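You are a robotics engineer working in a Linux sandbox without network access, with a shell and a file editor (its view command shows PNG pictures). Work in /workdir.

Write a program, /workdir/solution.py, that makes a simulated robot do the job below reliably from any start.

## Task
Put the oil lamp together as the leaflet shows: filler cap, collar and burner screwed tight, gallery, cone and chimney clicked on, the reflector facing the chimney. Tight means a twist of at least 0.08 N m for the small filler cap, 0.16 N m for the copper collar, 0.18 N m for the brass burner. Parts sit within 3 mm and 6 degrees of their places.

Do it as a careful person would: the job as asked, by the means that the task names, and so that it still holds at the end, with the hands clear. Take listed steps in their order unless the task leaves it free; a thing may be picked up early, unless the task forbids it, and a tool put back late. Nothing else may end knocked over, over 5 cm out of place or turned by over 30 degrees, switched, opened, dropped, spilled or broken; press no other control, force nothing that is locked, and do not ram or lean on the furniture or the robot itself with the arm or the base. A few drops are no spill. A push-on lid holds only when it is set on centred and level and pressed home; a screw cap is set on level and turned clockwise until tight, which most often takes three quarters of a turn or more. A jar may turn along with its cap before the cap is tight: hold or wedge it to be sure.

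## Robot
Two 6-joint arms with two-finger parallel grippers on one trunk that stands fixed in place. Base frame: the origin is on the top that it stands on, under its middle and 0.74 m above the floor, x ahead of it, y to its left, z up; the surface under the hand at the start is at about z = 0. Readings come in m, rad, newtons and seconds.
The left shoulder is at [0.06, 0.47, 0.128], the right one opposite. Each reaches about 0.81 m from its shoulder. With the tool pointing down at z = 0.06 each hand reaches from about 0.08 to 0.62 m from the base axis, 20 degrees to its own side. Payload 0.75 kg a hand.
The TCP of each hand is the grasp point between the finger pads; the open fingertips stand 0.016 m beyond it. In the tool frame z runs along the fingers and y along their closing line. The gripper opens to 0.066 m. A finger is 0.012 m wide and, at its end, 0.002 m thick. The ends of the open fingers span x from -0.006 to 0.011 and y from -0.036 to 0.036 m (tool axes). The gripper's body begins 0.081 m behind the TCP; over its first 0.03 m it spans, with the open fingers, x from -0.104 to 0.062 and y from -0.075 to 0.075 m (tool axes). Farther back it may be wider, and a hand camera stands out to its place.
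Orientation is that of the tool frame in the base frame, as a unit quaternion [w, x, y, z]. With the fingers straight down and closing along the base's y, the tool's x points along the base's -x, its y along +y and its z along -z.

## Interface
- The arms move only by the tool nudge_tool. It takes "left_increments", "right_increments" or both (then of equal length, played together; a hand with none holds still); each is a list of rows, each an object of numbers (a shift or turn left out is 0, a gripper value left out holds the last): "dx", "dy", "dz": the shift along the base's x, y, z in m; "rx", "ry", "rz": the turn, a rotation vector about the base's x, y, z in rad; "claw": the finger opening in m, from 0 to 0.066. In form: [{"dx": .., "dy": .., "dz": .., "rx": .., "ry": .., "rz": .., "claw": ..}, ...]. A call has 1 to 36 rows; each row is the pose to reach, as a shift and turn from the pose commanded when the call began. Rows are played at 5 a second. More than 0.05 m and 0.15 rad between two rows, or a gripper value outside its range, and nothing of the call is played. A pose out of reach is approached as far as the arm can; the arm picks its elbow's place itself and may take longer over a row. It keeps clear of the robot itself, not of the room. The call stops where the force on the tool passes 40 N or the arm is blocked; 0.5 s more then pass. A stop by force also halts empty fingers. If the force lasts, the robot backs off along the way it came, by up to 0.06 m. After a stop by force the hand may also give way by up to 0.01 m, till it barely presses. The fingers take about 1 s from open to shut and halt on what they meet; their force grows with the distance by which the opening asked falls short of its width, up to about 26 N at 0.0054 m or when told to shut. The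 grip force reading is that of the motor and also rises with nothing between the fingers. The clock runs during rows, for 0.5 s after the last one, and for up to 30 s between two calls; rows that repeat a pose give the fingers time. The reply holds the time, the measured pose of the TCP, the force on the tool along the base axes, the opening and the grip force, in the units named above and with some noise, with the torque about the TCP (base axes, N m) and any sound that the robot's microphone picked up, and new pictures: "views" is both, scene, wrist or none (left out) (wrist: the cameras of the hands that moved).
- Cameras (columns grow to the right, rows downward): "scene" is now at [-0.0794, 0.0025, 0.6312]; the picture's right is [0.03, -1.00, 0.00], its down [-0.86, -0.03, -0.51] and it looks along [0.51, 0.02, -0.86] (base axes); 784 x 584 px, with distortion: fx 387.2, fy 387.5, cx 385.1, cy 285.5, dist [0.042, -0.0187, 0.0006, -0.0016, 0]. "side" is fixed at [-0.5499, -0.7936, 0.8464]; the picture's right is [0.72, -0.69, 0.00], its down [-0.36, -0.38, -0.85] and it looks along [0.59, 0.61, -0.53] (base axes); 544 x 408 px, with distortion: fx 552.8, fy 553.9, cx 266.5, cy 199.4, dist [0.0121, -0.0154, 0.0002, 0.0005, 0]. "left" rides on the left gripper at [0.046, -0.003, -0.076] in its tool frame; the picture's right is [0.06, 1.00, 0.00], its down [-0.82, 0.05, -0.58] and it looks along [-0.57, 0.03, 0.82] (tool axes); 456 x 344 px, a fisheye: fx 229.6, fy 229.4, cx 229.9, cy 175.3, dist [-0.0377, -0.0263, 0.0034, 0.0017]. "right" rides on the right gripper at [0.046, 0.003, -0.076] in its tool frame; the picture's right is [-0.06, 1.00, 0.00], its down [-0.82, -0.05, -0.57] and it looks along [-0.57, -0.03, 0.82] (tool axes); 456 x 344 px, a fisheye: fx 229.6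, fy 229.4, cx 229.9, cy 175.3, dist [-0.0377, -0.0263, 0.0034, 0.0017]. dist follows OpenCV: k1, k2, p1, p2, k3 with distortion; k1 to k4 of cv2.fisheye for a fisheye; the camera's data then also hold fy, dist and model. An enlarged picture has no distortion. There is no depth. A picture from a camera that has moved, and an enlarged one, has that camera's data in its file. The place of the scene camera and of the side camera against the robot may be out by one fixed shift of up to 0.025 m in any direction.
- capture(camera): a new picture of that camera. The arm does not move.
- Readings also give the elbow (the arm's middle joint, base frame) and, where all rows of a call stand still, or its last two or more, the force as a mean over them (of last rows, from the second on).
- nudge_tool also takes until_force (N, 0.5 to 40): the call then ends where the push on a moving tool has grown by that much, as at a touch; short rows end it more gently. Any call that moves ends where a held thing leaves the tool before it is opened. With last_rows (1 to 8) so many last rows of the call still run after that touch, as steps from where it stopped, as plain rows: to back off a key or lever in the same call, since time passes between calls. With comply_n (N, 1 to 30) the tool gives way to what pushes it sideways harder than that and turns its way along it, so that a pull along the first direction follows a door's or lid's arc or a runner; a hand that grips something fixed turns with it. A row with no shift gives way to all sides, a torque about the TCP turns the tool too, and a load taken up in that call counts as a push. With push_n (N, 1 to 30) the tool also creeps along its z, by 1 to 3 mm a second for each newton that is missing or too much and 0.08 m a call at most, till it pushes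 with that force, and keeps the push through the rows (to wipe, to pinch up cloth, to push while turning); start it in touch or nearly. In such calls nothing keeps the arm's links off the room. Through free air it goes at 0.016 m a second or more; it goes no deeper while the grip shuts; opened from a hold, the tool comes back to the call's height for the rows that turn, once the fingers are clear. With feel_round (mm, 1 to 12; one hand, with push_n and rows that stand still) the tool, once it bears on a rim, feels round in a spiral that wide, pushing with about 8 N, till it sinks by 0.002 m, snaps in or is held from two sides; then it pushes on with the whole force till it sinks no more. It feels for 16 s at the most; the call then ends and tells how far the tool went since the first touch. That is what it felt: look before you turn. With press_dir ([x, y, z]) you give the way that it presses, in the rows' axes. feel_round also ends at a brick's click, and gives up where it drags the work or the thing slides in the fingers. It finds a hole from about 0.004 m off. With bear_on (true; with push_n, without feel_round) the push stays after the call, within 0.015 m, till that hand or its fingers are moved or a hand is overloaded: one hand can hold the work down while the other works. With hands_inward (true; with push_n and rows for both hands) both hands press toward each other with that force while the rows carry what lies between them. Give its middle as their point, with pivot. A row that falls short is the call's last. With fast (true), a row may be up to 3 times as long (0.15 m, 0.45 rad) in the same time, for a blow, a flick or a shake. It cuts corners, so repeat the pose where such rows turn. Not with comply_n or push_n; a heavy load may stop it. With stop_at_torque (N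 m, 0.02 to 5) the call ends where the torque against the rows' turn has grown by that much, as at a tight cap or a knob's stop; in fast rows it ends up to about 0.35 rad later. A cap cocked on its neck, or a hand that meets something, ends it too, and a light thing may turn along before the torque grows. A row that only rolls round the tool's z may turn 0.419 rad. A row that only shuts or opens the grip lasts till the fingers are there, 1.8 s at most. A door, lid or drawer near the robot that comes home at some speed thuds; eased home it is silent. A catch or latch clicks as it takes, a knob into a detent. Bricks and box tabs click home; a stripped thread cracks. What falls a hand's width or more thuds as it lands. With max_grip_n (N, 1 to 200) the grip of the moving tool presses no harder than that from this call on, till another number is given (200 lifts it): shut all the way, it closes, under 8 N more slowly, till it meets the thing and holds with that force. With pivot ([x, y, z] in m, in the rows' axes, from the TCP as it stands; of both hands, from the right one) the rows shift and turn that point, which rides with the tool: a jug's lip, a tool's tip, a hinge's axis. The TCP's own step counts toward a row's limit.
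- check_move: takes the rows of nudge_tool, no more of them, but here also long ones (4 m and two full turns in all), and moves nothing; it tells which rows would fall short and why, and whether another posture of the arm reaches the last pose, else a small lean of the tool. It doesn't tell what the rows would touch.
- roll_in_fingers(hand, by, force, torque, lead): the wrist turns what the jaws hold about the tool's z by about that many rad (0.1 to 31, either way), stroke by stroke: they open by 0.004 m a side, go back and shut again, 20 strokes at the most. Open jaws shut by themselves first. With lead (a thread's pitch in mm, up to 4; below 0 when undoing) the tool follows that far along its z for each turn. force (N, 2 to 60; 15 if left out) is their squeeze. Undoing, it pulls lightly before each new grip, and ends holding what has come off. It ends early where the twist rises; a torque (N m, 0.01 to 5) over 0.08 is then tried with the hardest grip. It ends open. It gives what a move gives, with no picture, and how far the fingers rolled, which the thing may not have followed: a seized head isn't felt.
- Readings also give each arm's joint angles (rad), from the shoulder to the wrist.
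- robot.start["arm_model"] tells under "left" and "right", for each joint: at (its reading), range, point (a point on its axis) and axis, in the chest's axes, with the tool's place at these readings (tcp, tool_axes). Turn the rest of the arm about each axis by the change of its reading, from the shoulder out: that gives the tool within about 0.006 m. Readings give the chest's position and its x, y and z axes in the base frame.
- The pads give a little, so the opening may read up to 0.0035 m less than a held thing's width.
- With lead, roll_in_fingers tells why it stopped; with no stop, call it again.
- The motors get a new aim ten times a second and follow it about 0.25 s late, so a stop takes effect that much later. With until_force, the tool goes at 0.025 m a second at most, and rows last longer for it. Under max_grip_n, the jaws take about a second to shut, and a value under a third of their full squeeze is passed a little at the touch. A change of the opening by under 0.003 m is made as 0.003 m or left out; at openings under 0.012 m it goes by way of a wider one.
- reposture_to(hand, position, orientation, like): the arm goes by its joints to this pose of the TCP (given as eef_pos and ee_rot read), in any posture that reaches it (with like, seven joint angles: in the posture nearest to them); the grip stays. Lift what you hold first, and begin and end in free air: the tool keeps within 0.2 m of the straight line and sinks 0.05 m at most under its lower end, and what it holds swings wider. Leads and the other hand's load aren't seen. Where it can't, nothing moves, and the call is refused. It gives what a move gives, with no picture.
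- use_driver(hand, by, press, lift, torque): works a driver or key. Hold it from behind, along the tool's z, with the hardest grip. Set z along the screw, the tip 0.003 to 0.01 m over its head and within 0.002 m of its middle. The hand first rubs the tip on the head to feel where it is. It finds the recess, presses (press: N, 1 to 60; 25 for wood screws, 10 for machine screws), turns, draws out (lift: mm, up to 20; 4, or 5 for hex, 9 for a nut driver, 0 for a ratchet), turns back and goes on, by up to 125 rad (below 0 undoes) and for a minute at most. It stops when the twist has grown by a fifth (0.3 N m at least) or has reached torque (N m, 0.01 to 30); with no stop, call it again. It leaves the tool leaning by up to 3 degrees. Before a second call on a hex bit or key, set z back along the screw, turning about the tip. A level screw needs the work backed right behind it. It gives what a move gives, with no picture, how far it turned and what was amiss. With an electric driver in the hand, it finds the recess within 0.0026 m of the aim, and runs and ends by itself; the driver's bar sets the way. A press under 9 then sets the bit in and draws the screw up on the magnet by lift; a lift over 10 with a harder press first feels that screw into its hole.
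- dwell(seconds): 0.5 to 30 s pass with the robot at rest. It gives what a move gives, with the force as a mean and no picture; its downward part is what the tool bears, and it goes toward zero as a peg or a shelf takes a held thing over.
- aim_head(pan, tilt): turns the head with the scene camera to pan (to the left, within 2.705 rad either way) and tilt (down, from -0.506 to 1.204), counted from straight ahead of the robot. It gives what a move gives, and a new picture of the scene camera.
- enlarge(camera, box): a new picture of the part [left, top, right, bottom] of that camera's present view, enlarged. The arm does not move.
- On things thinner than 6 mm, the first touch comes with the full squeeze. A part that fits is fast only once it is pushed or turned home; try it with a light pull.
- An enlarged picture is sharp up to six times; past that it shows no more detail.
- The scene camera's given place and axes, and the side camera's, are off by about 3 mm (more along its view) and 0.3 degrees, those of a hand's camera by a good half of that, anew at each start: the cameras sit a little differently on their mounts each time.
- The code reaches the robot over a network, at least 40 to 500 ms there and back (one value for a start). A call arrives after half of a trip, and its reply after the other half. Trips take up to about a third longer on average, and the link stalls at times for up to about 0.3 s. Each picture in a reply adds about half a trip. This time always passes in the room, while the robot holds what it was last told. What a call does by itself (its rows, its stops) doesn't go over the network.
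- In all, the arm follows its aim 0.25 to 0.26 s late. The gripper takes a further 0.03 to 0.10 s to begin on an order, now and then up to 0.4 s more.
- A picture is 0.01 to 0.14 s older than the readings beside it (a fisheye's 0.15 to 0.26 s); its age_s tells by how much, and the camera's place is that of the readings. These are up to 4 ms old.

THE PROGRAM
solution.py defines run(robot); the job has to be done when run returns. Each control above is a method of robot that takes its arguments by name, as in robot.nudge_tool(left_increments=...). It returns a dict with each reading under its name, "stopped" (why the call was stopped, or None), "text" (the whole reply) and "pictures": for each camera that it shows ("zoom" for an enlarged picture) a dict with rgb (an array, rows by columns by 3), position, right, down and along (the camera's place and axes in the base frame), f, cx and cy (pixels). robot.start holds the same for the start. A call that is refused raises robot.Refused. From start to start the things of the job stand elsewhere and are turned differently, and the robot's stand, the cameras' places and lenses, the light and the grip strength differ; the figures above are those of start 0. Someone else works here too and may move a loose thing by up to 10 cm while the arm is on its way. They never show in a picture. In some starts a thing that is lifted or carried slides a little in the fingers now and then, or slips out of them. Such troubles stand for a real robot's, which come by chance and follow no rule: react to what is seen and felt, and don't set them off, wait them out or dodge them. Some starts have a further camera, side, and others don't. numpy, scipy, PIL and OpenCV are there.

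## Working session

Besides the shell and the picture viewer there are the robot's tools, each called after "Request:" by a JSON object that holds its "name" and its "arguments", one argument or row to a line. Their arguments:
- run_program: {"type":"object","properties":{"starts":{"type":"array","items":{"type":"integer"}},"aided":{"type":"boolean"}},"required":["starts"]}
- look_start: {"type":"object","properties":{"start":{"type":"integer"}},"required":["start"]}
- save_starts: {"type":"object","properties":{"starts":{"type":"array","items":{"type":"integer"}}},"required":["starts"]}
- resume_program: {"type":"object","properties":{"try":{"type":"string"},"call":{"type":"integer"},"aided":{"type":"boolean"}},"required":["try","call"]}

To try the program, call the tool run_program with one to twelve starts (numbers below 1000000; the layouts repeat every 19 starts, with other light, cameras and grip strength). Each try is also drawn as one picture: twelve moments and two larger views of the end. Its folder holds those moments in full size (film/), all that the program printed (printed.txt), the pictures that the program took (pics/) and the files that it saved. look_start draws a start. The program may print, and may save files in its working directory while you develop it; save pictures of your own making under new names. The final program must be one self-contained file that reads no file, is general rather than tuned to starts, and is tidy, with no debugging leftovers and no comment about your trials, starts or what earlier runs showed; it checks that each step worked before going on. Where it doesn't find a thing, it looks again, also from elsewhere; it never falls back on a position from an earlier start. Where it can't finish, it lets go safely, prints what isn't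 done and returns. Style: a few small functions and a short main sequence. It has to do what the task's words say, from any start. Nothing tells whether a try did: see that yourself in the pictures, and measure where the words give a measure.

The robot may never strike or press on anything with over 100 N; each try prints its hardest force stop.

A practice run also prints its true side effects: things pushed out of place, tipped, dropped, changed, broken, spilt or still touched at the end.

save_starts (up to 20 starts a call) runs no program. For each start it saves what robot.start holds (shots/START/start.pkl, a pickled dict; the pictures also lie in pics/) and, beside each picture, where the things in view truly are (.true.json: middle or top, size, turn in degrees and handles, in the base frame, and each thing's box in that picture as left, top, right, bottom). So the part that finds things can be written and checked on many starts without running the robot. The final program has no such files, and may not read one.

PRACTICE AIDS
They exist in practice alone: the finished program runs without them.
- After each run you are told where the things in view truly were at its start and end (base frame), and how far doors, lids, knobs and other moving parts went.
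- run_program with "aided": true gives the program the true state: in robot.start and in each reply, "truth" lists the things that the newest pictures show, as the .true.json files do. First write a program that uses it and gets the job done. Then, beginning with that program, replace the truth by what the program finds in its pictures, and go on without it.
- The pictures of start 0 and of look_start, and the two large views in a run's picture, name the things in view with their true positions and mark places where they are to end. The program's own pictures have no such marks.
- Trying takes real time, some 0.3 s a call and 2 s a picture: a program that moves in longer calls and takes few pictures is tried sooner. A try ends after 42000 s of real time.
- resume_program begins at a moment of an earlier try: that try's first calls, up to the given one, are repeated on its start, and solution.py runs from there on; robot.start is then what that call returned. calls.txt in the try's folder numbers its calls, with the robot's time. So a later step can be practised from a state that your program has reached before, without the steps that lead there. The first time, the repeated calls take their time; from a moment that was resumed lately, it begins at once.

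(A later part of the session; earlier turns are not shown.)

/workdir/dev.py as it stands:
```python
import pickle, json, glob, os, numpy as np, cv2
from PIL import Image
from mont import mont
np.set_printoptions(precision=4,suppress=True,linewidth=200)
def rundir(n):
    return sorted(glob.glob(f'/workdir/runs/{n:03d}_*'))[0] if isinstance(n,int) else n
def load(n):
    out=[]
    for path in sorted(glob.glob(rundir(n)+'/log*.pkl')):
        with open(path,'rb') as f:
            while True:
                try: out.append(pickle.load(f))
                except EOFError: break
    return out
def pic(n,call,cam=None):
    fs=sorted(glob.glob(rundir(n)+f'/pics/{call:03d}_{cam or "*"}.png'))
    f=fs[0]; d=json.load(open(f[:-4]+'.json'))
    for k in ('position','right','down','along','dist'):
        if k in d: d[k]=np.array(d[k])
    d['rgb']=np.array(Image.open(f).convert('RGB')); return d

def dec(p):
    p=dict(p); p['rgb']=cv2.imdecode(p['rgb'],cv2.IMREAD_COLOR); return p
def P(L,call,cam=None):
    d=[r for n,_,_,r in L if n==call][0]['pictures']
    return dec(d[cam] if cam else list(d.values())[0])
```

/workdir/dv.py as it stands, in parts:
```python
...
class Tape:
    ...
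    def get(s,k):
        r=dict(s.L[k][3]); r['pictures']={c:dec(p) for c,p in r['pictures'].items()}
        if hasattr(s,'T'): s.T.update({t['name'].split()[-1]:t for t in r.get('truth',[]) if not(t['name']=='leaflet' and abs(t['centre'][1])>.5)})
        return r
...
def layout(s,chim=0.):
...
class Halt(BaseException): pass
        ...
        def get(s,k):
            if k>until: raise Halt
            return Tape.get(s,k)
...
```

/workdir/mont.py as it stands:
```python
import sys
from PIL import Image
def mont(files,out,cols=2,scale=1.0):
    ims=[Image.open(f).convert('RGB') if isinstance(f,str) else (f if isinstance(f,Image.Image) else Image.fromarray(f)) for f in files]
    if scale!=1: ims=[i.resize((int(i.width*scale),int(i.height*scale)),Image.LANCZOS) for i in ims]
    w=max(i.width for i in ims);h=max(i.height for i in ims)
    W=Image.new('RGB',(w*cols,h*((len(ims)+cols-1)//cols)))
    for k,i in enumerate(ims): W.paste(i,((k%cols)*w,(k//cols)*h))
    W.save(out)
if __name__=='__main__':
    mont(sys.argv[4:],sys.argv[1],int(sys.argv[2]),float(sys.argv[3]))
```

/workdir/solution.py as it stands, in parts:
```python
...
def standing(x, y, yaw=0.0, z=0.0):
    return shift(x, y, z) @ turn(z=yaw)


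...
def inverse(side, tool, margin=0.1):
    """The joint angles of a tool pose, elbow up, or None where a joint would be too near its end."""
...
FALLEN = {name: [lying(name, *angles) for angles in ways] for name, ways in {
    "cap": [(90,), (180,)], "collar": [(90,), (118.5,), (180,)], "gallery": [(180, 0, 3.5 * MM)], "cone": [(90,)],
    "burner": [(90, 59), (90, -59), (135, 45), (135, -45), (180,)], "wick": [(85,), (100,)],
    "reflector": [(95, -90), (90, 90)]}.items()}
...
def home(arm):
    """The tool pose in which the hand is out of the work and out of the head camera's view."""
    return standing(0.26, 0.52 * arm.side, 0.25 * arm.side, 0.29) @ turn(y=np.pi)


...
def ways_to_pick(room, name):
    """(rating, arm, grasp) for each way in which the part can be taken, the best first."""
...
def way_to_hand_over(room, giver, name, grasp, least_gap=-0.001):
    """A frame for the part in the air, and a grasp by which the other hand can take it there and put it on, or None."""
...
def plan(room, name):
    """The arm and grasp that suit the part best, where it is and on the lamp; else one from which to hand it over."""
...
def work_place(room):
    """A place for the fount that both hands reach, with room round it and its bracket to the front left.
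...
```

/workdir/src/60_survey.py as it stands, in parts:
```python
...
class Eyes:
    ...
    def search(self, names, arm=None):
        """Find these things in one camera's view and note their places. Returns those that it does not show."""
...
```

```bash
cd /workdir && cat > t33.py <<'EOF'
from dv import *
room=layout(0)
for a in room.arms: a.read=inverse(a.side,home(a))
room.places['fount']=work_place(room)[0]
for n in ('cap','cone'):
    room.places[n]=standing(*room.places[n][:2,3],.5)@FALLEN[n][0]
    _,arm,grasp=ways_to_pick(room,n)[0]
    w=way_to_hand_over(room,arm,n,grasp); print(n,arm.name,w is not None, plan(room,n) is not None)
EOF
python t33.py; cmp solution.py hist/060.py && echo same
```

```text
  . work place 0.068
cap right False True
cone left True True
same
```

Request:
{"name": "run_program", "arguments": {
  "starts": [211,212,213,214,215,216,217,218,219,220,221,222]
}}

```text
start 211: the program ran to its end; ended at 1465 s after 763 calls; force stops 0; side effects: none; picture: runs/060_start211/film.png
truly, at the start (base frame, m): lamp fount middle [0.216, 0.084, 0.033], turned -7.0 degrees; lamp wick middle [0.301, 0.363, 0.056], turned -82.0 degrees; tin reflector middle [0.304, 0.289, 0.097], turned -82.0 degrees; small filler cap middle [0.347, -0.028, 0.01], turned -5.0 degrees; copper collar middle [0.121, 0.225, 0.013], turned 107.0 degrees; brass burner middle [0.242, -0.245, 0.017], turned -119.0 degrees; pronged gallery middle [0.183, -0.128, 0.007], turned 7.0 degrees; flame cone middle [0.303, -0.134, 0.016], turned 168.0 degrees; glass chimney middle [0.413, -0.336, 0.031], turned -56.0 degrees; leaflet middle [0.535, 0.038, 0.133], turned -78.0 degrees; wick holder middle [0.307, 0.317, 0.023], turned -82.0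 degrees
truly, at the end (base frame, m): lamp fount middle [0.188, 0.037, 0.033], turned -34.0 degrees; lamp wick middle [0.185, 0.033, 0.064], turned -69.0 degrees; tin reflector middle [0.222, 0.086, 0.106], turned -34.0 degrees; small filler cap middle [0.136, 0.05, 0.062], turned 0.0 degrees; copper collar middle [0.185, 0.033, 0.068], turned 120.0 degrees; brass burner middle [0.184, 0.027, 0.085], turned -100.0 degrees; pronged gallery middle [0.185, 0.033, 0.099], turned 35.0 degrees; flame cone middle [0.185, 0.033, 0.111], turned -164.0 degrees; glass chimney middle [0.185, 0.033, 0.17], turned -53.0 degrees; wick holder middle [0.306, 0.317, 0.023], turned -82.0 degrees; leaflet middle [0.48, -0.781, 0.133], turned 0.0 degrees
The lamp is put together.

start 212: the program ran to its end; ended at 1924 s after 917 calls; force stops 0; side effects: none; picture: runs/060_start212/film.png
truly, at the start (base frame, m): lamp fount middle [0.236, -0.032, 0.033], turned -129.0 degrees; lamp wick middle [0.3, 0.214, 0.056], turned -90.0 degrees; tin reflector middle [0.293, 0.14, 0.097], turned -90.0 degrees; small filler cap middle [0.185, 0.182, 0.01], turned 163.0 degrees; copper collar middle [0.204, 0.243, 0.013], turned -18.0 degrees; brass burner middle [-0.001, -0.124, 0.017], turned 149.0 degrees; pronged gallery middle [0.27, -0.252, 0.007], turned -78.0 degrees; flame cone middle [0.083, -0.249, 0.016], turned 136.0 degrees; glass chimney middle [0.38, -0.249, 0.031], turned -34.0 degrees; wick holder middle [0.3, 0.168, 0.023], turned -90.0 degrees; leaflet middle [0.568, -0.128, 0.133], turned -100.0 degrees
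truly, at the end (base frame, m): lamp fount middle [0.197, -0.028, 0.033], turned -44.0 degrees; lamp wick middle [0.194, -0.031, 0.063], turned 57.0 degrees; tin reflector middle [0.24, 0.015, 0.106], turned -44.0 degrees; small filler cap middle [0.149, -0.006, 0.062], turned 179.0 degrees; copper collar middle [0.194, -0.031, 0.068], turned 74.0 degrees; brass burner middle [0.2, -0.028, 0.085], turned 28.0 degrees; pronged gallery middle [0.194, -0.031, 0.099], turned -41.0 degrees; flame cone middle [0.194, -0.031, 0.111], turned 122.0 degrees; glass chimney middle [0.194, -0.031, 0.17], turned -44.0 degrees; wick holder middle [0.299, 0.168, 0.023], turned -90.0 degrees
The lamp is put together.

start 213: the program ran to its end; ended at 1746 s after 829 calls; force stops 0; side effects: none; picture: runs/060_start213/film.png
truly, at the start (base frame, m): lamp fount middle [0.321, 0.023, 0.033], turned -66.0 degrees; lamp wick middle [0.267, 0.298, 0.056], turned -121.0 degrees; tin reflector middle [0.222, 0.238, 0.097], turned -121.0 degrees; small filler cap middle [0.13, 0.195, 0.01], turned 35.0 degrees; copper collar middle [0.369, 0.164, 0.013], turned 131.0 degrees; brass burner middle [0.101, -0.249, 0.017], turned 29.0 degrees; pronged gallery middle [0.212, -0.356, 0.007], turned -21.0 degrees; flame cone middle [0.176, -0.055, 0.016], turned 71.0 degrees; glass chimney middle [0.334, -0.226, 0.034], turned 167.0 degrees; wick holder middle [0.242, 0.258, 0.023], turned -121.0 degrees; leaflet middle [0.589, -0.006, 0.133], turned -86.0 degrees
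truly, at the end (base frame, m): lamp fount middle [0.278, -0.003, 0.033], turned -47.0 degrees; lamp wick middle [0.275, -0.006, 0.064], turned -8.0 degrees; tin reflector middle [0.323, 0.038, 0.106], turned -47.0 degrees; small filler cap middle [0.231, 0.021, 0.062], turned 87.0 degrees; copper collar middle [0.275, -0.006, 0.068], turned 104.0 degrees; brass burner middle [0.281, -0.005, 0.085], turned 9.0 degrees; pronged gallery middle [0.275, -0.006, 0.099], turned 15.0 degrees; flame cone middle [0.275, -0.006, 0.111], turned 164.0 degrees; glass chimney middle [0.275, -0.006, 0.17], turned -38.0 degrees; wick holder middle [0.243, 0.258, 0.023], turned -121.0 degrees; leaflet middle [0.48, -0.831, 0.133], turned 0.0 degrees
The lamp is put together.

start 214: the program ran to its end; ended at 1853 s after 1005 calls; force stops 1, the hardest at 40 N; side effects: none; picture: runs/060_start214/film.png
truly, at the start (base frame, m): lamp fount middle [0.234, 0.051, 0.033], turned -109.0 degrees; lamp wick middle [0.201, 0.326, 0.056], turned -52.0 degrees; tin reflector middle [0.241, 0.264, 0.097], turned -52.0 degrees; small filler cap middle [0.074, 0.264, 0.01], turned 105.0 degrees; copper collar middle [0.388, 0.277, 0.013], turned 73.0 degrees; brass burner middle [0.156, -0.124, 0.017], turned -111.0 degrees; pronged gallery middle [0.427, -0.298, 0.007], turned 64.0 degrees; flame cone middle [0.382, 0.074, 0.016], turned 132.0 degrees; glass chimney middle [0.259, -0.222, 0.031], turned -162.0 degrees; wick holder middle [0.23, 0.29, 0.023], turned -52.0 degrees; leaflet middle [0.551, 0.107, 0.133], turned -91.0 degrees
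truly, at the end (base frame, m): lamp fount middle [0.226, 0.028, 0.033], turned -58.0 degrees; lamp wick middle [0.222, 0.026, 0.063], turned -29.0 degrees; tin reflector middle [0.277, 0.059, 0.106], turned -58.0 degrees; small filler cap middle [0.183, 0.06, 0.062], turned 131.0 degrees; copper collar middle [0.222, 0.025, 0.068], turned 94.0 degrees; brass burner middle [0.218, 0.021, 0.085], turned -136.0 degrees; pronged gallery middle [0.222, 0.025, 0.099], turned 124.0 degrees; flame cone middle [0.222, 0.025, 0.111], turned 97.0 degrees; glass chimney middle [0.222, 0.025, 0.17], turned -6.0 degrees; wick holder middle [0.23, 0.289, 0.023], turned -52.0 degrees; leaflet middle [0.48, -0.781, 0.133], turned 0.0 degrees
collar: the left hand was stopped: stopped in row 5 (left hand): the held thing left the tool; the commanded pose is now the measured one
burner: the right hand was stopped: stopped in row 6 (right hand): the force on the tool passed its limit at 40 N (the readings are from after the stop); the commanded pose is now the measured one
The lamp is put together.

start 215: the program ran to its end; ended at 1487 s after 759 calls; force stops 0; side effects: none; picture: runs/060_start215/film.png
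truly, at the start (base frame, m): lamp fount middle [0.233, 0.065, 0.033], turned 15.0 degrees; lamp wick middle [0.346, 0.35, 0.056], turned -96.0 degrees; tin reflector middle [0.332, 0.277, 0.097], turned -96.0 degrees; small filler cap middle [0.084, 0.061, 0.01], turned -68.0 degrees; copper collar middle [0.08, 0.236, 0.013], turned 4.0 degrees; brass burner middle [0.12, -0.168, 0.017], turned -132.0 degrees; pronged gallery middle [0.223, -0.139, 0.007], turned -116.0 degrees; flame cone middle [0.312, -0.082, 0.016], turned 87.0 degrees; glass chimney middle [0.33, -0.318, 0.034], turned -85.0 degrees; leaflet middle [0.514, -0.014, 0.133], turned -82.0 degrees; wick holder middle [0.341, 0.304, 0.023], turned -96.0 degrees
truly, at the end (base frame, m): lamp fount middle [0.225, 0.028, 0.033], turned -44.0 degrees; lamp wick middle [0.223, 0.025, 0.063], turned -3.0 degrees; tin reflector middle [0.268, 0.071, 0.106], turned -44.0 degrees; small filler cap middle [0.177, 0.05, 0.062], turned -151.0 degrees; copper collar middle [0.222, 0.025, 0.068], turned 21.0 degrees; brass burner middle [0.217, 0.021, 0.085], turned -148.0 degrees; pronged gallery middle [0.222, 0.025, 0.099], turned -94.0 degrees; flame cone middle [0.222, 0.025, 0.111], turned 103.0 degrees; glass chimney middle [0.222, 0.025, 0.17], turned -48.0 degrees; wick holder middle [0.341, 0.304, 0.023], turned -96.0 degrees; leaflet middle [0.48, -0.781, 0.133], turned 0.0 degrees
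cone: the left hand was stopped: stopped in row 9 (left hand): the held thing left the tool; the commanded pose is now the measured one
The lamp is put together.

start 216: the program ran to its end; ended at 1821 s after 810 calls; force stops 0; side effects: none; picture: runs/060_start216/film.png
truly, at the start (base frame, m): lamp fount middle [0.36, 0.0, 0.033], turned 23.0 degrees; lamp wick middle [0.301, 0.274, 0.056], turned -95.0 degrees; tin reflector middle [0.288, 0.201, 0.097], turned -95.0 degrees; small filler cap middle [0.221, 0.355, 0.01], turned 170.0 degrees; copper collar middle [0.462, 0.319, 0.013], turned -49.0 degrees; brass burner middle [0.249, -0.163, 0.017], turned -102.0 degrees; pronged gallery middle [0.18, -0.026, 0.007], turned 70.0 degrees; flame cone middle [0.467, -0.14, 0.016], turned 102.0 degrees; glass chimney middle [0.252, -0.273, 0.034], turned -162.0 degrees; wick holder middle [0.297, 0.228, 0.023], turned -95.0 degrees; leaflet middle [0.628, 0.079, 0.133], turned -86.0 degrees
truly, at the end (base frame, m): lamp fount middle [0.314, -0.001, 0.033], turned -43.0 degrees; lamp wick middle [0.311, -0.004, 0.064], turned -30.0 degrees; tin reflector middle [0.356, 0.043, 0.106], turned -43.0 degrees; small filler cap middle [0.265, 0.02, 0.062], turned 86.0 degrees; copper collar middle [0.311, -0.004, 0.068], turned -134.0 degrees; brass burner middle [0.307, -0.009, 0.086], turned -127.0 degrees; pronged gallery middle [0.311, -0.004, 0.099], turned 167.0 degrees; flame cone middle [0.311, -0.004, 0.111], turned 130.0 degrees; glass chimney middle [0.311, -0.004, 0.17], turned -46.0 degrees; wick holder middle [0.297, 0.228, 0.023], turned -95.0 degrees; leaflet middle [0.53, -0.731, 0.133], turned 0.0 degrees
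cone: the cone is not where it was
The lamp is put together.

start 217: the program ran to its end; ended at 1896 s after 799 calls; force stops 0; side effects: none; picture: runs/060_start217/film.png
truly, at the start (base frame, m): lamp fount middle [0.296, -0.066, 0.033], turned -74.0 degrees; lamp wick middle [0.289, 0.193, 0.056], turned -84.0 degrees; tin reflector middle [0.29, 0.118, 0.097], turned -84.0 degrees; small filler cap middle [0.183, 0.336, 0.01], turned 61.0 degrees; copper collar middle [0.299, 0.283, 0.013], turned 80.0 degrees; brass burner middle [0.047, -0.118, 0.017], turned 143.0 degrees; pronged gallery middle [0.177, -0.369, 0.007], turned 45.0 degrees; flame cone middle [0.122, -0.157, 0.016], turned 11.0 degrees; glass chimney middle [0.352, -0.343, 0.034], turned -78.0 degrees; wick holder middle [0.294, 0.146, 0.023], turned -84.0 degrees; leaflet middle [0.566, -0.103, 0.133], turned -98.0 degrees
truly, at the end (base frame, m): lamp fount middle [0.186, -0.031, 0.033], turned -39.0 degrees; lamp wick middle [0.183, -0.034, 0.064], turned -20.0 degrees; tin reflector middle [0.225, 0.015, 0.106], turned -39.0 degrees; small filler cap middle [0.136, -0.014, 0.062], turned 23.0 degrees; copper collar middle [0.184, -0.034, 0.068], turned -61.0 degrees; brass burner middle [0.182, -0.04, 0.086], turned -101.0 degrees; pronged gallery middle [0.184, -0.034, 0.099], turned 89.0 degrees; flame cone middle [0.184, -0.034, 0.111], turned 42.0 degrees; glass chimney middle [0.184, -0.034, 0.17], turned -19.0 degrees; leaflet middle [0.48, -0.831, 0.133], turned 0.0 degrees
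cone: the cone is not where it was
reflector: the left hand was stopped: stopped in row 11 (left hand): the held thing left the tool; the commanded pose is now the measured one
The lamp is put together.

start 218: the program ran to its end; ended at 2316 s after 1116 calls; force stops 0; side effects: none; picture: runs/060_start218/film.png
truly, at the start (base frame, m): lamp fount middle [0.334, 0.103, 0.033], turned -48.0 degrees; lamp wick middle [0.39, 0.365, 0.056], turned -73.0 degrees; tin reflector middle [0.404, 0.292, 0.097], turned -73.0 degrees; small filler cap middle [0.112, 0.175, 0.01], turned -64.0 degrees; copper collar middle [0.079, 0.264, 0.013], turned -71.0 degrees; brass burner middle [0.391, -0.109, 0.017], turned 27.0 degrees; pronged gallery middle [0.22, -0.064, 0.007], turned 153.0 degrees; flame cone middle [0.246, -0.17, 0.016], turned -2.0 degrees; glass chimney middle [0.358, -0.26, 0.034], turned 124.0 degrees; wick holder middle [0.403, 0.321, 0.023], turned -73.0 degrees; leaflet middle [0.602, -0.006, 0.133], turned -96.0 degrees
truly, at the end (base frame, m): lamp fount middle [0.162, 0.046, 0.033], turned -54.0 degrees; lamp wick middle [0.159, 0.044, 0.064], turned -18.0 degrees; tin reflector middle [0.212, 0.081, 0.106], turned -54.0 degrees; small filler cap middle [0.118, 0.076, 0.062], turned -74.0 degrees; copper collar middle [0.159, 0.043, 0.068], turned -67.0 degrees; brass burner middle [0.162, 0.049, 0.085], turned 62.0 degrees; pronged gallery middle [0.159, 0.043, 0.099], turned 158.0 degrees; flame cone middle [0.159, 0.043, 0.111], turned 18.0 degrees; glass chimney middle [0.159, 0.043, 0.17], turned -49.0 degrees; wick holder middle [0.401, 0.32, 0.023], turned -73.0 degrees; leaflet middle [0.53, -0.731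, 0.133], turned 0.0 degrees
cap: the cap is not where it was
The lamp is put together.

start 219: the program ran to its end; ended at 1548 s after 766 calls; force stops 0; side effects: none; picture: runs/060_start219/film.png
truly, at the start (base frame, m): lamp fount middle [0.247, 0.004, 0.033], turned -60.0 degrees; lamp wick middle [0.298, 0.302, 0.056], turned -100.0 degrees; tin reflector middle [0.278, 0.23, 0.097], turned -100.0 degrees; small filler cap middle [0.054, 0.309, 0.01], turned 0.0 degrees; copper collar middle [0.111, 0.171, 0.013], turned 125.0 degrees; brass burner middle [0.079, -0.183, 0.017], turned -37.0 degrees; pronged gallery middle [0.181, -0.177, 0.007], turned 125.0 degrees; flame cone middle [0.151, -0.294, 0.016], turned 128.0 degrees; glass chimney middle [0.354, -0.219, 0.031], turned -108.0 degrees; leaflet middle [0.497, 0.129, 0.133], turned -101.0 degrees; wick holder middle [0.29, 0.256, 0.023], turned -100.0 degrees
truly, at the end (base frame, m): lamp fount middle [0.231, 0.004, 0.033], turned -52.0 degrees; lamp wick middle [0.227, 0.001, 0.064], turned -16.0 degrees; tin reflector middle [0.28, 0.042, 0.107], turned -52.0 degrees; small filler cap middle [0.185, 0.032, 0.062], turned -32.0 degrees; copper collar middle [0.227, 0.001, 0.068], turned 135.0 degrees; brass burner middle [0.229, -0.005, 0.086], turned -72.0 degrees; pronged gallery middle [0.227, 0.001, 0.099], turned 133.0 degrees; flame cone middle [0.227, 0.001, 0.111], turned 135.0 degrees; glass chimney middle [0.227, 0.001, 0.17], turned -54.0 degrees; wick holder middle [0.289, 0.256, 0.023], turned -101.0 degrees; leaflet middle [0.48, -0.781, 0.133], turned 0.0 degrees
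The lamp is put together.

start 220: the program ran to its end; ended at 1717 s after 847 calls; force stops 0; side effects: none; picture: runs/060_start220/film.png
truly, at the start (base frame, m): lamp fount middle [0.26, -0.036, 0.033], turned -40.0 degrees; lamp wick middle [0.281, 0.294, 0.056], turned -90.0 degrees; tin reflector middle [0.274, 0.22, 0.097], turned -90.0 degrees; small filler cap middle [0.129, 0.054, 0.01], turned -78.0 degrees; copper collar middle [0.181, 0.237, 0.013], turned 47.0 degrees; brass burner middle [0.249, -0.224, 0.017], turned 128.0 degrees; pronged gallery middle [0.126, -0.332, 0.007], turned -157.0 degrees; flame cone middle [0.113, -0.089, 0.016], turned 127.0 degrees; glass chimney middle [0.408, -0.323, 0.031], turned -92.0 degrees; leaflet middle [0.565, 0.062, 0.133], turned -71.0 degrees; wick holder middle [0.281, 0.248, 0.023], turned -90.0 degrees
truly, at the end (base frame, m): lamp fount middle [0.249, -0.009, 0.033], turned -44.0 degrees; lamp wick middle [0.246, -0.012, 0.063], turned -12.0 degrees; tin reflector middle [0.291, 0.034, 0.106], turned -44.0 degrees; small filler cap middle [0.2, 0.012, 0.062], turned -61.0 degrees; copper collar middle [0.246, -0.012, 0.068], turned 56.0 degrees; brass burner middle [0.245, -0.007, 0.085], turned 101.0 degrees; pronged gallery middle [0.246, -0.012, 0.099], turned -103.0 degrees; flame cone middle [0.246, -0.012, 0.111], turned 125.0 degrees; glass chimney middle [0.246, -0.012, 0.17], turned -70.0 degrees; wick holder middle [0.281, 0.248, 0.023], turned -90.0 degrees
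collar: the collar is not where it was
The lamp is put together.

start 221: the program ran to its end; ended at 1770 s after 904 calls; force stops 0; side effects: none; picture: runs/060_start221/film.png
truly, at the start (base frame, m): lamp fount middle [0.376, 0.021, 0.033], turned -15.0 degrees; lamp wick middle [0.3, 0.31, 0.056], turned -106.0 degrees; tin reflector middle [0.274, 0.241, 0.097], turned -106.0 degrees; small filler cap middle [0.076, 0.019, 0.01], turned 25.0 degrees; copper collar middle [0.214, 0.048, 0.013], turned 63.0 degrees; brass burner middle [0.415, -0.297, 0.017], turned -86.0 degrees; pronged gallery middle [0.237, -0.217, 0.007], turned -64.0 degrees; flame cone middle [0.149, -0.163, 0.016], turned -12.0 degrees; glass chimney middle [0.419, -0.138, 0.034], turned 166.0 degrees; wick holder middle [0.288, 0.266, 0.023], turned -106.0 degrees; leaflet middle [0.639, -0.023, 0.133], turned -93.0 degrees
truly, at the end (base frame, m): lamp fount middle [0.323, 0.013, 0.033], turned -40.0 degrees; lamp wick middle [0.32, 0.009, 0.064], turned -12.0 degrees; tin reflector middle [0.362, 0.058, 0.106], turned -40.0 degrees; small filler cap middle [0.273, 0.031, 0.062], turned -15.0 degrees; copper collar middle [0.32, 0.009, 0.068], turned 23.0 degrees; brass burner middle [0.317, 0.004, 0.086], turned -116.0 degrees; pronged gallery middle [0.32, 0.009, 0.099], turned -87.0 degrees; flame cone middle [0.32, 0.009, 0.111], turned 5.0 degrees; glass chimney middle [0.32, 0.009, 0.17], turned 172.0 degrees; wick holder middle [0.287, 0.266, 0.023], turned -106.0 degrees
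The lamp is put together.

start 222: the program ran to its end; ended at 1523 s after 771 calls; force stops 0; side effects: none; picture: runs/060_start222/film.png
truly, at the start (base frame, m): lamp fount middle [0.147, -0.036, 0.033], turned -83.0 degrees; lamp wick middle [0.224, 0.311, 0.056], turned -91.0 degrees; tin reflector middle [0.216, 0.237, 0.097], turned -91.0 degrees; small filler cap middle [0.17, 0.147, 0.01], turned 13.0 degrees; copper collar middle [0.345, 0.082, 0.013], turned 59.0 degrees; brass burner middle [0.294, -0.029, 0.017], turned -127.0 degrees; pronged gallery middle [0.302, -0.113, 0.007], turned 0.0 degrees; flame cone middle [0.072, -0.179, 0.016], turned 106.0 degrees; glass chimney middle [0.166, -0.271, 0.034], turned 179.0 degrees; leaflet middle [0.51, -0.072, 0.133], turned -95.0 degrees; wick holder middle [0.223, 0.265, 0.023], turned -91.0 degrees
truly, at the end (base frame, m): lamp fount middle [0.179, 0.036, 0.033], turned -40.0 degrees; lamp wick middle [0.176, 0.033, 0.064], turned -87.0 degrees; tin reflector middle [0.219, 0.084, 0.106], turned -40.0 degrees; small filler cap middle [0.129, 0.054, 0.062], turned 14.0 degrees; copper collar middle [0.176, 0.033, 0.068], turned 33.0 degrees; brass burner middle [0.179, 0.027, 0.085], turned -67.0 degrees; pronged gallery middle [0.176, 0.033, 0.099], turned 20.0 degrees; flame cone middle [0.176, 0.033, 0.111], turned 90.0 degrees; glass chimney middle [0.176, 0.033, 0.17], turned -17.0 degrees; wick holder middle [0.223, 0.265, 0.023], turned -92.0 degrees; leaflet middle [0.43, -0.831, 0.133], turned 0.0 degrees
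The lamp is put together.
```

```bash
cd /workdir && ls runs/060_start214 runs/060_start214/film; ls runs/060_start214/pics | wc -l; ls runs/060_start214/pics | grep -v json | tr '\n' ' ' | cut -c1-1500; grep -v "s [a-z_]*$" runs/060_start214/calls.txt | head; python - <<'EOF'
from PIL import Image
import glob
from mont import mont
ims=[Image.open(f).crop((50,600,590,1000)) for f in sorted(glob.glob('/workdir/runs/060_*/film.png'))]
mont(ims,'/workdir/m.png',4,0.85)
EOF
```

```text
runs/060_start214:
calls.txt
film
film.png
pics
printed.txt
solution.py

runs/060_start214/film:
00_0s.png
01_55s.png
02_138s.png
03_210s.png
04_351s.png
05_524s.png
06_773s.png
07_895s.png
08_1106s.png
09_1313s.png
10_1709s.png
11_1853s.png
780
000_left.png 000_right.png 000_scene.png 000_side.png 006_scene.png 007_zoom.png 008_zoom.png 009_zoom.png 010_zoom.png 012_zoom.png 013_zoom.png 014_zoom.png 015_zoom.png 016_zoom.png 017_zoom.png 018_zoom.png 021_zoom.png 023_zoom.png 026_zoom.png 029_zoom.png 031_zoom.png 034_zoom.png 036_zoom.png 042_zoom.png 044_zoom.png 047_zoom.png 049_zoom.png 052_zoom.png 055_zoom.png 057_zoom.png 061_scene.png 062_zoom.png 063_zoom.png 064_zoom.png 065_zoom.png 067_zoom.png 068_zoom.png 069_zoom.png 070_zoom.png 071_zoom.png 072_zoom.png 073_zoom.png 076_zoom.png 080_zoom.png 095_scene.png 096_zoom.png 097_zoom.png 098_zoom.png 099_zoom.png 1009_scene.png 100_zoom.png 1010_zoom.png 1011_zoom.png 1012_zoom.png 1014_zoom.png 1016_zoom.png 101_zoom.png 1021_zoom.png 1025_zoom.png 1026_zoom.png 1028_zoom.png 1029_zoom.png 102_zoom.png 1032_zoom.png 1033_zoom.png 1035_zoom.png 1036_zoom.png 103_zoom.png 1041_zoom.png 1042_zoom.png 1044_zoom.png 1045_zoom.png 1049_zoom.png 104_zoom.png 1050_zoom.png 1052_zoom.png 1053_zoom.png 1061_scene.png 1062_zoom.png 1063_zoom.png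 1064_zoom.png 106_zoom.png 107_zoom.png 109_zoom.png 112_zoom.png 118_zoom.png 121_zoom.png 124_zoom.png 126_zoom.png 127_zoom.png 132_zoom.png 133_zoom.png 135_zoom.png 136_zoom.png 144_zoom.png 146_zoom.png 162_zoom.png 164_zoom.png 179_zoom.png 181_zoom.png 196_zoom.png 198_zoom.png 210_zoom.png 212_zoom.png 223_zoom.png 224_zoom.png 227_scene.png 228_zoom.png 229_zoom.png 230_zoom.png 231_zoom.png 232_zoom.png 233_zoom.
```

View /workdir/runs/060_start214/film.png

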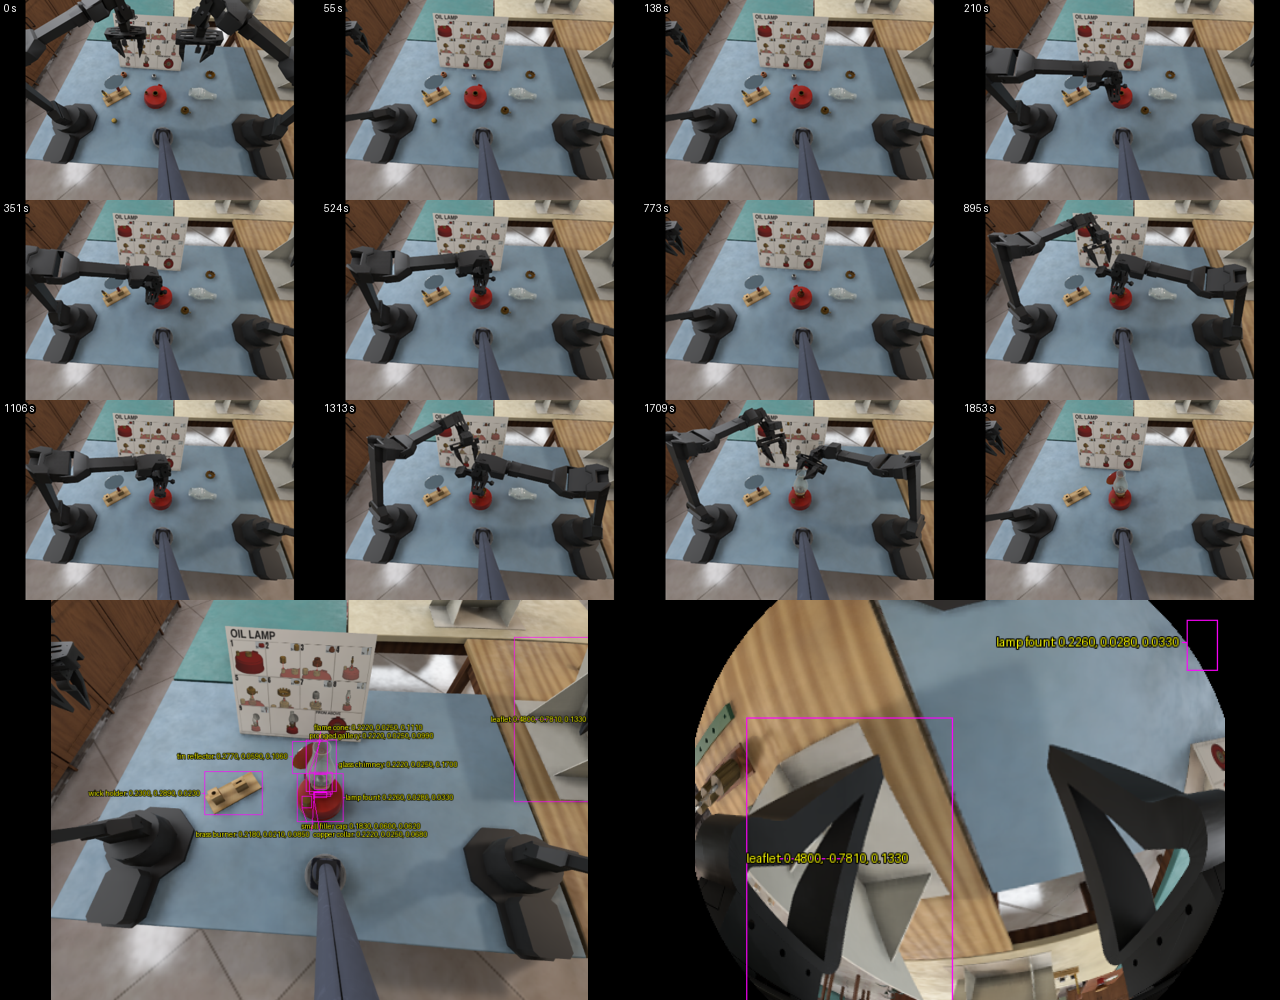

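```bash
cd /workdir && cp m.png ends.png; ls runs/060_start214/pics | grep "scene.png" | sort -n | tr '\n' ' '; echo; grep capture runs/060_start214/calls.txt | tr '\n' ';'; echo; awk '$2>770 && $2<960{printf "%s:%s:%s ",$1,$2,substr($4,1,3)}' runs/060_start214/calls.txt
```

```text
000_scene.png 006_scene.png 061_scene.png 095_scene.png 227_scene.png 255_scene.png 406_scene.png 463_scene.png 508_scene.png 722_scene.png 784_scene.png 840_scene.png 1009_scene.png 1061_scene.png 
5 8.8 s capture;49 92.3 s capture;77 138.5 s capture;194 362.3 s capture;221 394.9 s capture;362 696.9 s capture;417 774.3 s capture;461 848.5 s capture;668 1245.9 s capture;729 1359.8 s capture;784 1458.8 s capture;950 1752.6 s capture;1002 1844.7 s capture;
415:773.5:nud 416:774.2:rep 417:774.3:cap 418:774.4:enl 419:778.3:enl 420:779.3:enl 421:779.7:enl 422:779.9:enl 423:780.2:enl 424:780.5:enl 425:781.5:enl 426:781.7:enl 427:786.2:nud 428:786.3:enl 429:789.2:nud 430:789.2:enl 431:791.9:nud 432:793.5:nud 433:795.3:nud 434:798.7:nud 435:798.8:enl 436:800.2:nud 437:802.5:nud 438:802.9:enl 439:808.8:nud 440:808.9:enl 441:811.8:nud 442:811.8:enl 443:812.3:enl 444:814.0:nud 445:815.4:nud 446:818.4:nud 447:821.5:nud 448:824.7:nud 449:824.8:enl 450:825.1:enl 451:827.1:nud 452:828.8:nud 453:830.4:nud 454:831.2:rep 455:832.0:rep 456:836.4:nud 457:842.0:nud 458:842.7:rep 459:847.8:nud 460:848.5:rep 461:848.5:cap 462:848.7:enl 463:852.5:enl 464:853.7:enl 465:854.3:enl 466:854.5:enl 467:854.8:enl 468:855.1:enl 469:856.6:nud 470:861.7:nud 471:862.0:enl 472:867.4:nud 473:867.4:enl 474:871.1:nud 475:873.7:nud 476:873.7:enl 477:874.1:enl 478:877.9:nud 479:878.0:enl 480:878.4:enl 481:881.5:nud 482:884.7:nud 483:884.8:enl 484:885.2:enl 485:887.8:nud 486:889.2:nud 487:892.1:nud 488:892.2:enl 489:892.6:enl 490:894.6:nud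 491:896.1:nud 492:897.7:nud 493:897.8:enl 494:898.1:enl 495:900.5:nud 496:901.7:nud 497:904.3:nud 498:909.9:nud 499:910.6:rep 500:917.9:nud 501:918.0:enl 502:921.0:nud 503:924.0:nud 504:924.0:enl 505:926.9:nud 506:928.5:nud 507:930.4:nud 508:931.9:nud 509:945.7:nud 510:947.5:nud 511:948.8:nud 512:950.0:nud 513:952.8:nud 514:953.5:rep 515:953.6:enl 
```

View /workdir/m.png

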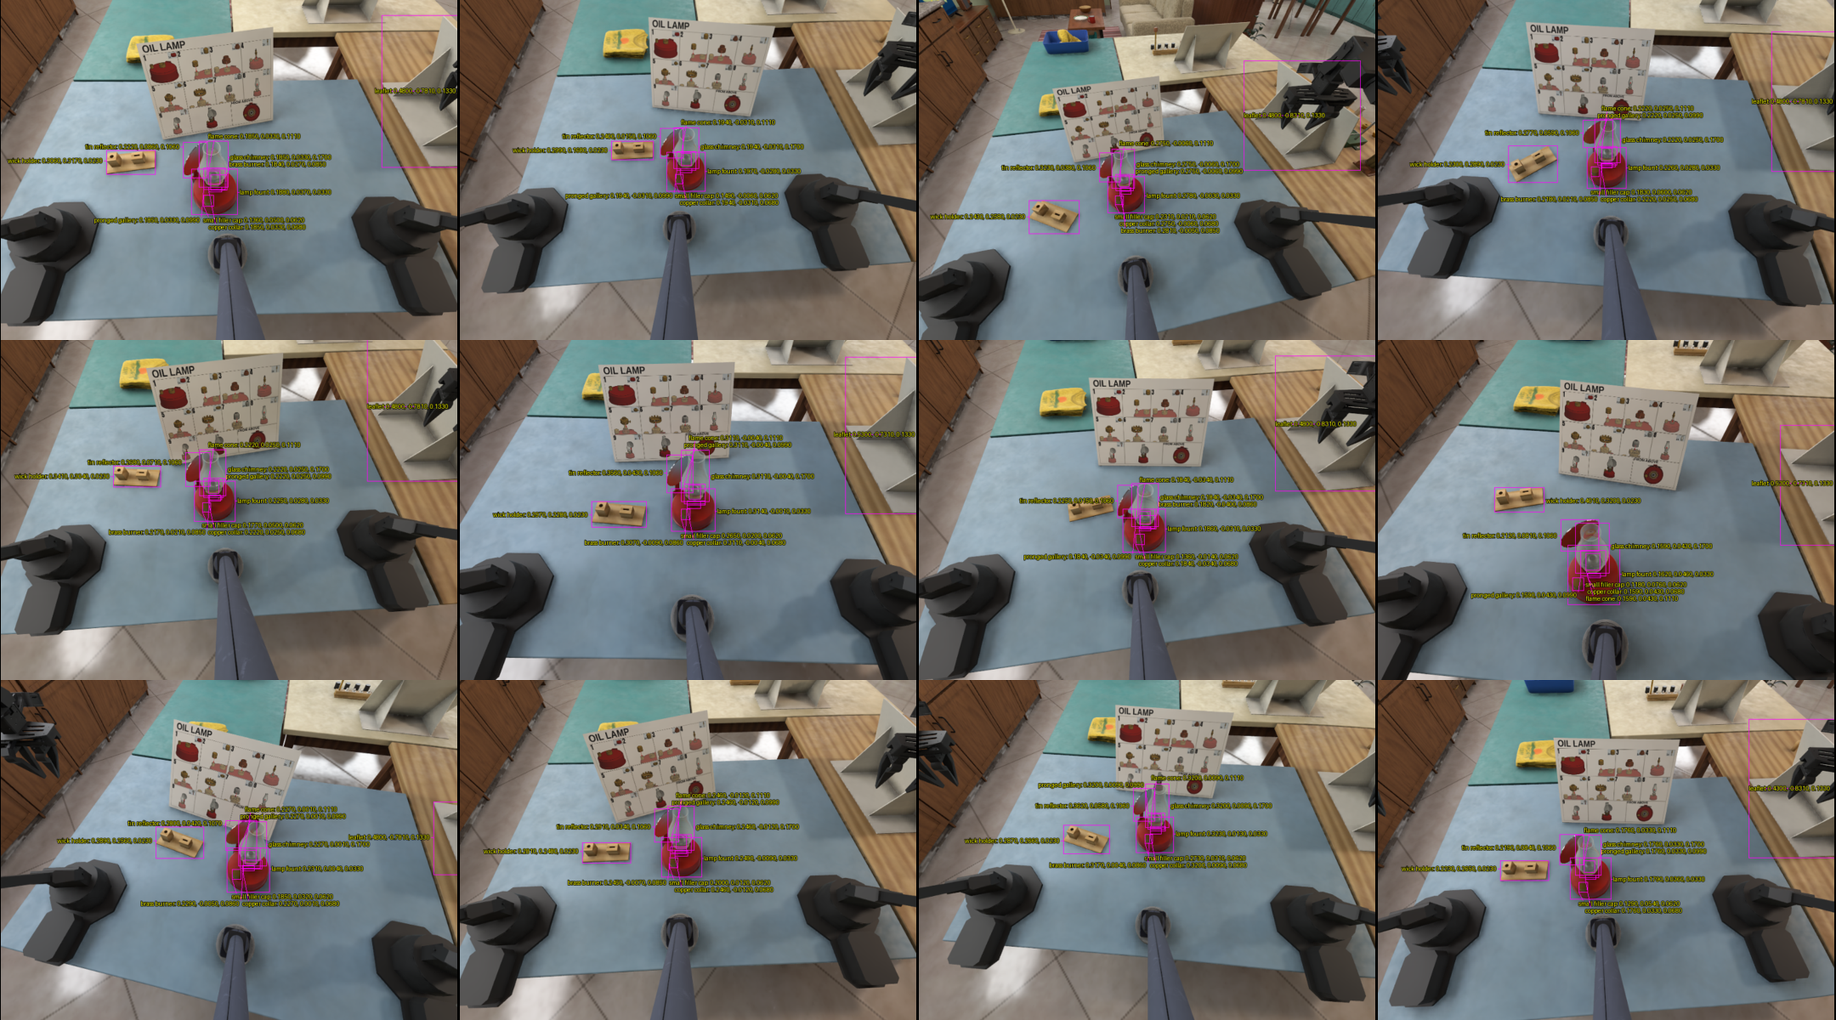

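```bash
cd /workdir && F=$(ls runs/060_start214/pics/4[89]?_zoom.png); echo $F | tr ' ' '\n' | xargs -n1 basename | tr '\n' ' '; python mont.py m.png 4 0.8 $F
```

```text
481_zoom.png 484_zoom.png 486_zoom.png 488_zoom.png 489_zoom.png 496_zoom.png 497_zoom.png 
```

View /workdir/m.png

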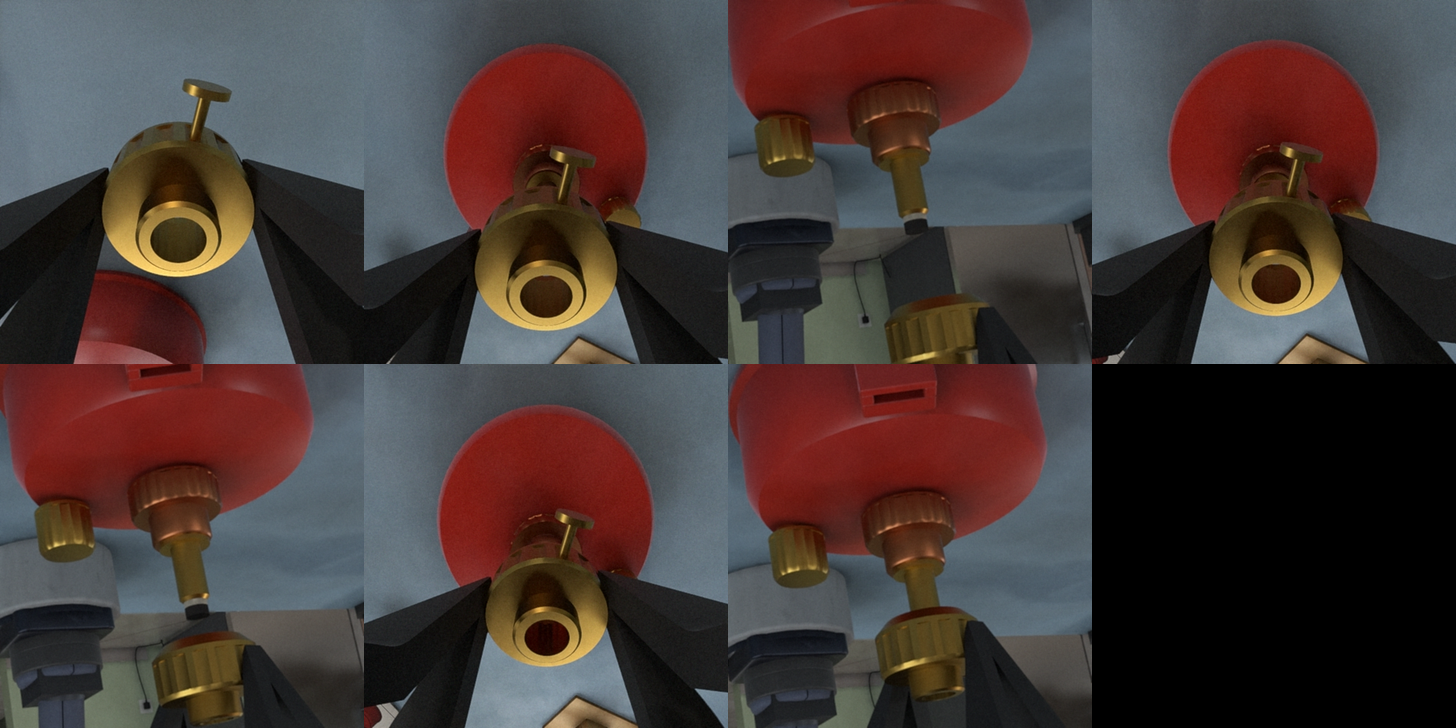

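```bash
cd /workdir && cat > t34.py <<'EOF'
import re,glob,numpy as np,collections
R=collections.defaultdict(list)
for d in sorted(glob.glob('runs/05[789]_*')):
    last=None
    for l in open(d+'/notes.txt'):
        if ' pressed ' in l: last=dict(n=l.split()[0],m0=float(re.search(r'M \[(.*?)\]',l)[1].split()[2]),q0=float(l.split()[-1]),why=None)
        elif last and '!!' in l and last['why'] is None: last['why']='torque' if 'torque grew' in l else l[:90]; last['row']=int((re.search(r'row (\d+)',l) or [0,0])[1])
        elif last and ' twisted ' in l and 'm1' not in last: last['m1']=float(re.search(r'M \[(.*?)\]',l)[1].split()[2]); last['dq']=abs(float(l.split()[-1])-last['q0'])
        elif 'CKPT' in l and l.split()[-1] in('cap','collar','burner'): R[l.split()[-1]].append((d[5:],last))
for p,v in R.items():
    print(p,len(v),collections.Counter(x['why'] for _,x in v))
    for k in('m0','m1','row','dq'): print('  ',k,np.percentile([x[k] for _,x in v],[0,10,50,90,100]).round(2))
    print('  ',[(d,x['n'],x['m0'],x['row']) for d,x in sorted(v,key=lambda e:e[1]['m0'])[:3]])
    print('  ',[(d,x['n'],x['m0'],x['row']) for d,x in sorted(v,key=lambda e:e[1]['row'])[:3]])
EOF
python t34.py; ls exp; grep -l "tight\|undo" exp/*.py | head
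```

```text
cap 36 Counter({'torque': 36})
   m0 [-0.06 -0.04  0.    0.04  0.07]
   m1 [-0.18 -0.16 -0.09 -0.01  0.01]
   row [ 3.  7. 11. 18. 23.]
   dq [0.03 0.13 0.25 0.48 0.58]
   [('058_start165', '#189', -0.06, 10), ('057_start140', '#174', -0.05, 12), ('059_start153', '#182', -0.04, 12)]
   [('058_start170', '#202', 0.0, 3), ('058_start154', '#196', 0.01, 6), ('059_start203', '#177', 0.04, 6)]
collar 36 Counter({'torque': 36})
   m0 [-0.11 -0.04  0.04  0.12  0.17]
   m1 [-0.24 -0.2  -0.01  0.03  0.04]
   row [ 4.   9.5 15.  18.  23. ]
   dq [0.01 0.21 0.35 0.44 0.6 ]
   [('059_start201', '#329', -0.11, 17), ('059_start209', '#345', -0.07, 18), ('057_start136', '#304', -0.06, 7)]
   [('058_start154', '#332', 0.04, 4), ('058_start170', '#331', 0.02, 4), ('057_start136', '#304', -0.06, 7)]
burner 35 Counter({'torque': 35})
   m0 [-0.13 -0.07  0.02  0.12  0.21]
   m1 [-0.2  -0.18 -0.04  0.01  0.03]
   row [ 4.   4.4  7.  12.  22. ]
   dq [0.02 0.06 0.12 0.25 0.54]
   [('059_start205', '#496', -0.13, 7), ('058_start170', '#544', -0.12, 6), ('059_start207', '#514', -0.08, 9)]
   [('058_start156', '#562', 0.05, 4), ('058_start166', '#540', 0.0, 4), ('058_start177', '#555', 0.0, 4)]
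base.py
e1.py
e10.py
e11.py
e12.py
e13.py
e14.py
e15.py
e16.py
e17.py
e18.py
e19.py
e2.py
e20.py
e21.py
e22.py
e23.py
e24.py
e3.py
e30.py
e31.py
e32.py
e4.py
e5.py
e6.py
e7.py
e8.py
e9.py
kin.py
log.py
note.py
exp/e16.py
```

```bash
cd /workdir && cat exp/e16.py | head -50; grep -l "e16\|undo" hist/*.py | head -3; grep -h "   T cap\|   T collar" runs/04*/notes.txt | tail -3; cat > t35.py <<'EOF'
from dv import *
L=load('runs/059_start153')
for n,name,kw,r in L:
    if n in(183,184,185): print(n,len(kw.get('left_increments',[])),{k:v for k,v in kw.items() if 'incr' not in k}); print(r['text'][:900] if n==183 else (r['left_moment'],r['left_joint angles'][-1]))
EOF
python t35.py
```

```text
def run(robot):
    robot=Log(robot); room=Room(robot); eyes=Eyes(room)
    calibrate(room,eyes); note('MISSING',eyes.search(list(LOOKS))); ckpt(room,eyes,'survey')
    place_fount(room,eyes); note(room.places['fount'][:3,3]); eyes.search(['fount']); tr(robot,'fount'); ckpt(room,eyes,'placed')
    for name in ('cap','collar'):
        eyes.search([name])
        A=bring(room,eyes,name)
        pass_gate(room,eyes,A,PARTS[name].gates[0]); let_go(room,A); room.park(room.other(A)); tr(robot,name,'fount'); ckpt(room,eyes,name+'_in')
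        screw_tight(room,eyes,A,name); confirm(room,eyes,name); ckpt(room,eyes,name)
#364    T collar [0.139, 0.044, 0.068] -70.0 0 
#377    T collar [0.139, 0.044, 0.068] -70.0 0 
#145    T collar [0.226, -0.158, 0.013] 21.0 179 
183 24 {'stop_at_torque': 0.15}
time_s: 374.7
left_eef_pos: [0.1292, 0.0608, 0.0741]
left_ee_rot: [-0.029, -0.558, 0.829, 0.004]
left_force: [1.0, 1.2, 2.0]
left_moment: [-0.07, 0.04, -0.15]
left_opening: 0.0232
left_grip_force: 32.8
left_joint angles: [1.377, 0.278, 0.0, 1.73, 0.063, 1.119, 2.532]
left_elbow: [0.0869, 0.3328, 0.3999]
right_eef_pos: [0.2691, -0.5227, 0.2886]
right_ee_rot: [0.023, 0.13, 0.991, -0.002]
right_force: [0.8, -1.1, 0.3]
right_moment: [0.08, 0.1, 0.03]
right_opening: 0.0659
right_grip_force: 0.0
right_joint angles: [-0.248, -0.48, 0.0, 1.827, 0.002, 1.751, 0.012]
right_elbow: [-0.023, -0.449, 0.4217]
left joints allow a turn about the tool's z of: [5.585, -0.524]
chest position: [-0.0, -0.0001, 0.1279]
chest axes: [[1.0, 0.0, 0.0], [0.0, 1.0, 0.0], [0.0, 0.0, 1.0]]
head pan, tilt: [0.251, 1.028]
stopped in row 12 (left hand): the torque grew by the amount asked; the commanded pose is now the m
184 4 {}
([0.11, 0.05, 0.01], 2.532)
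185 2 {}
([0.05, 0.04, 0.0], 2.527)
```

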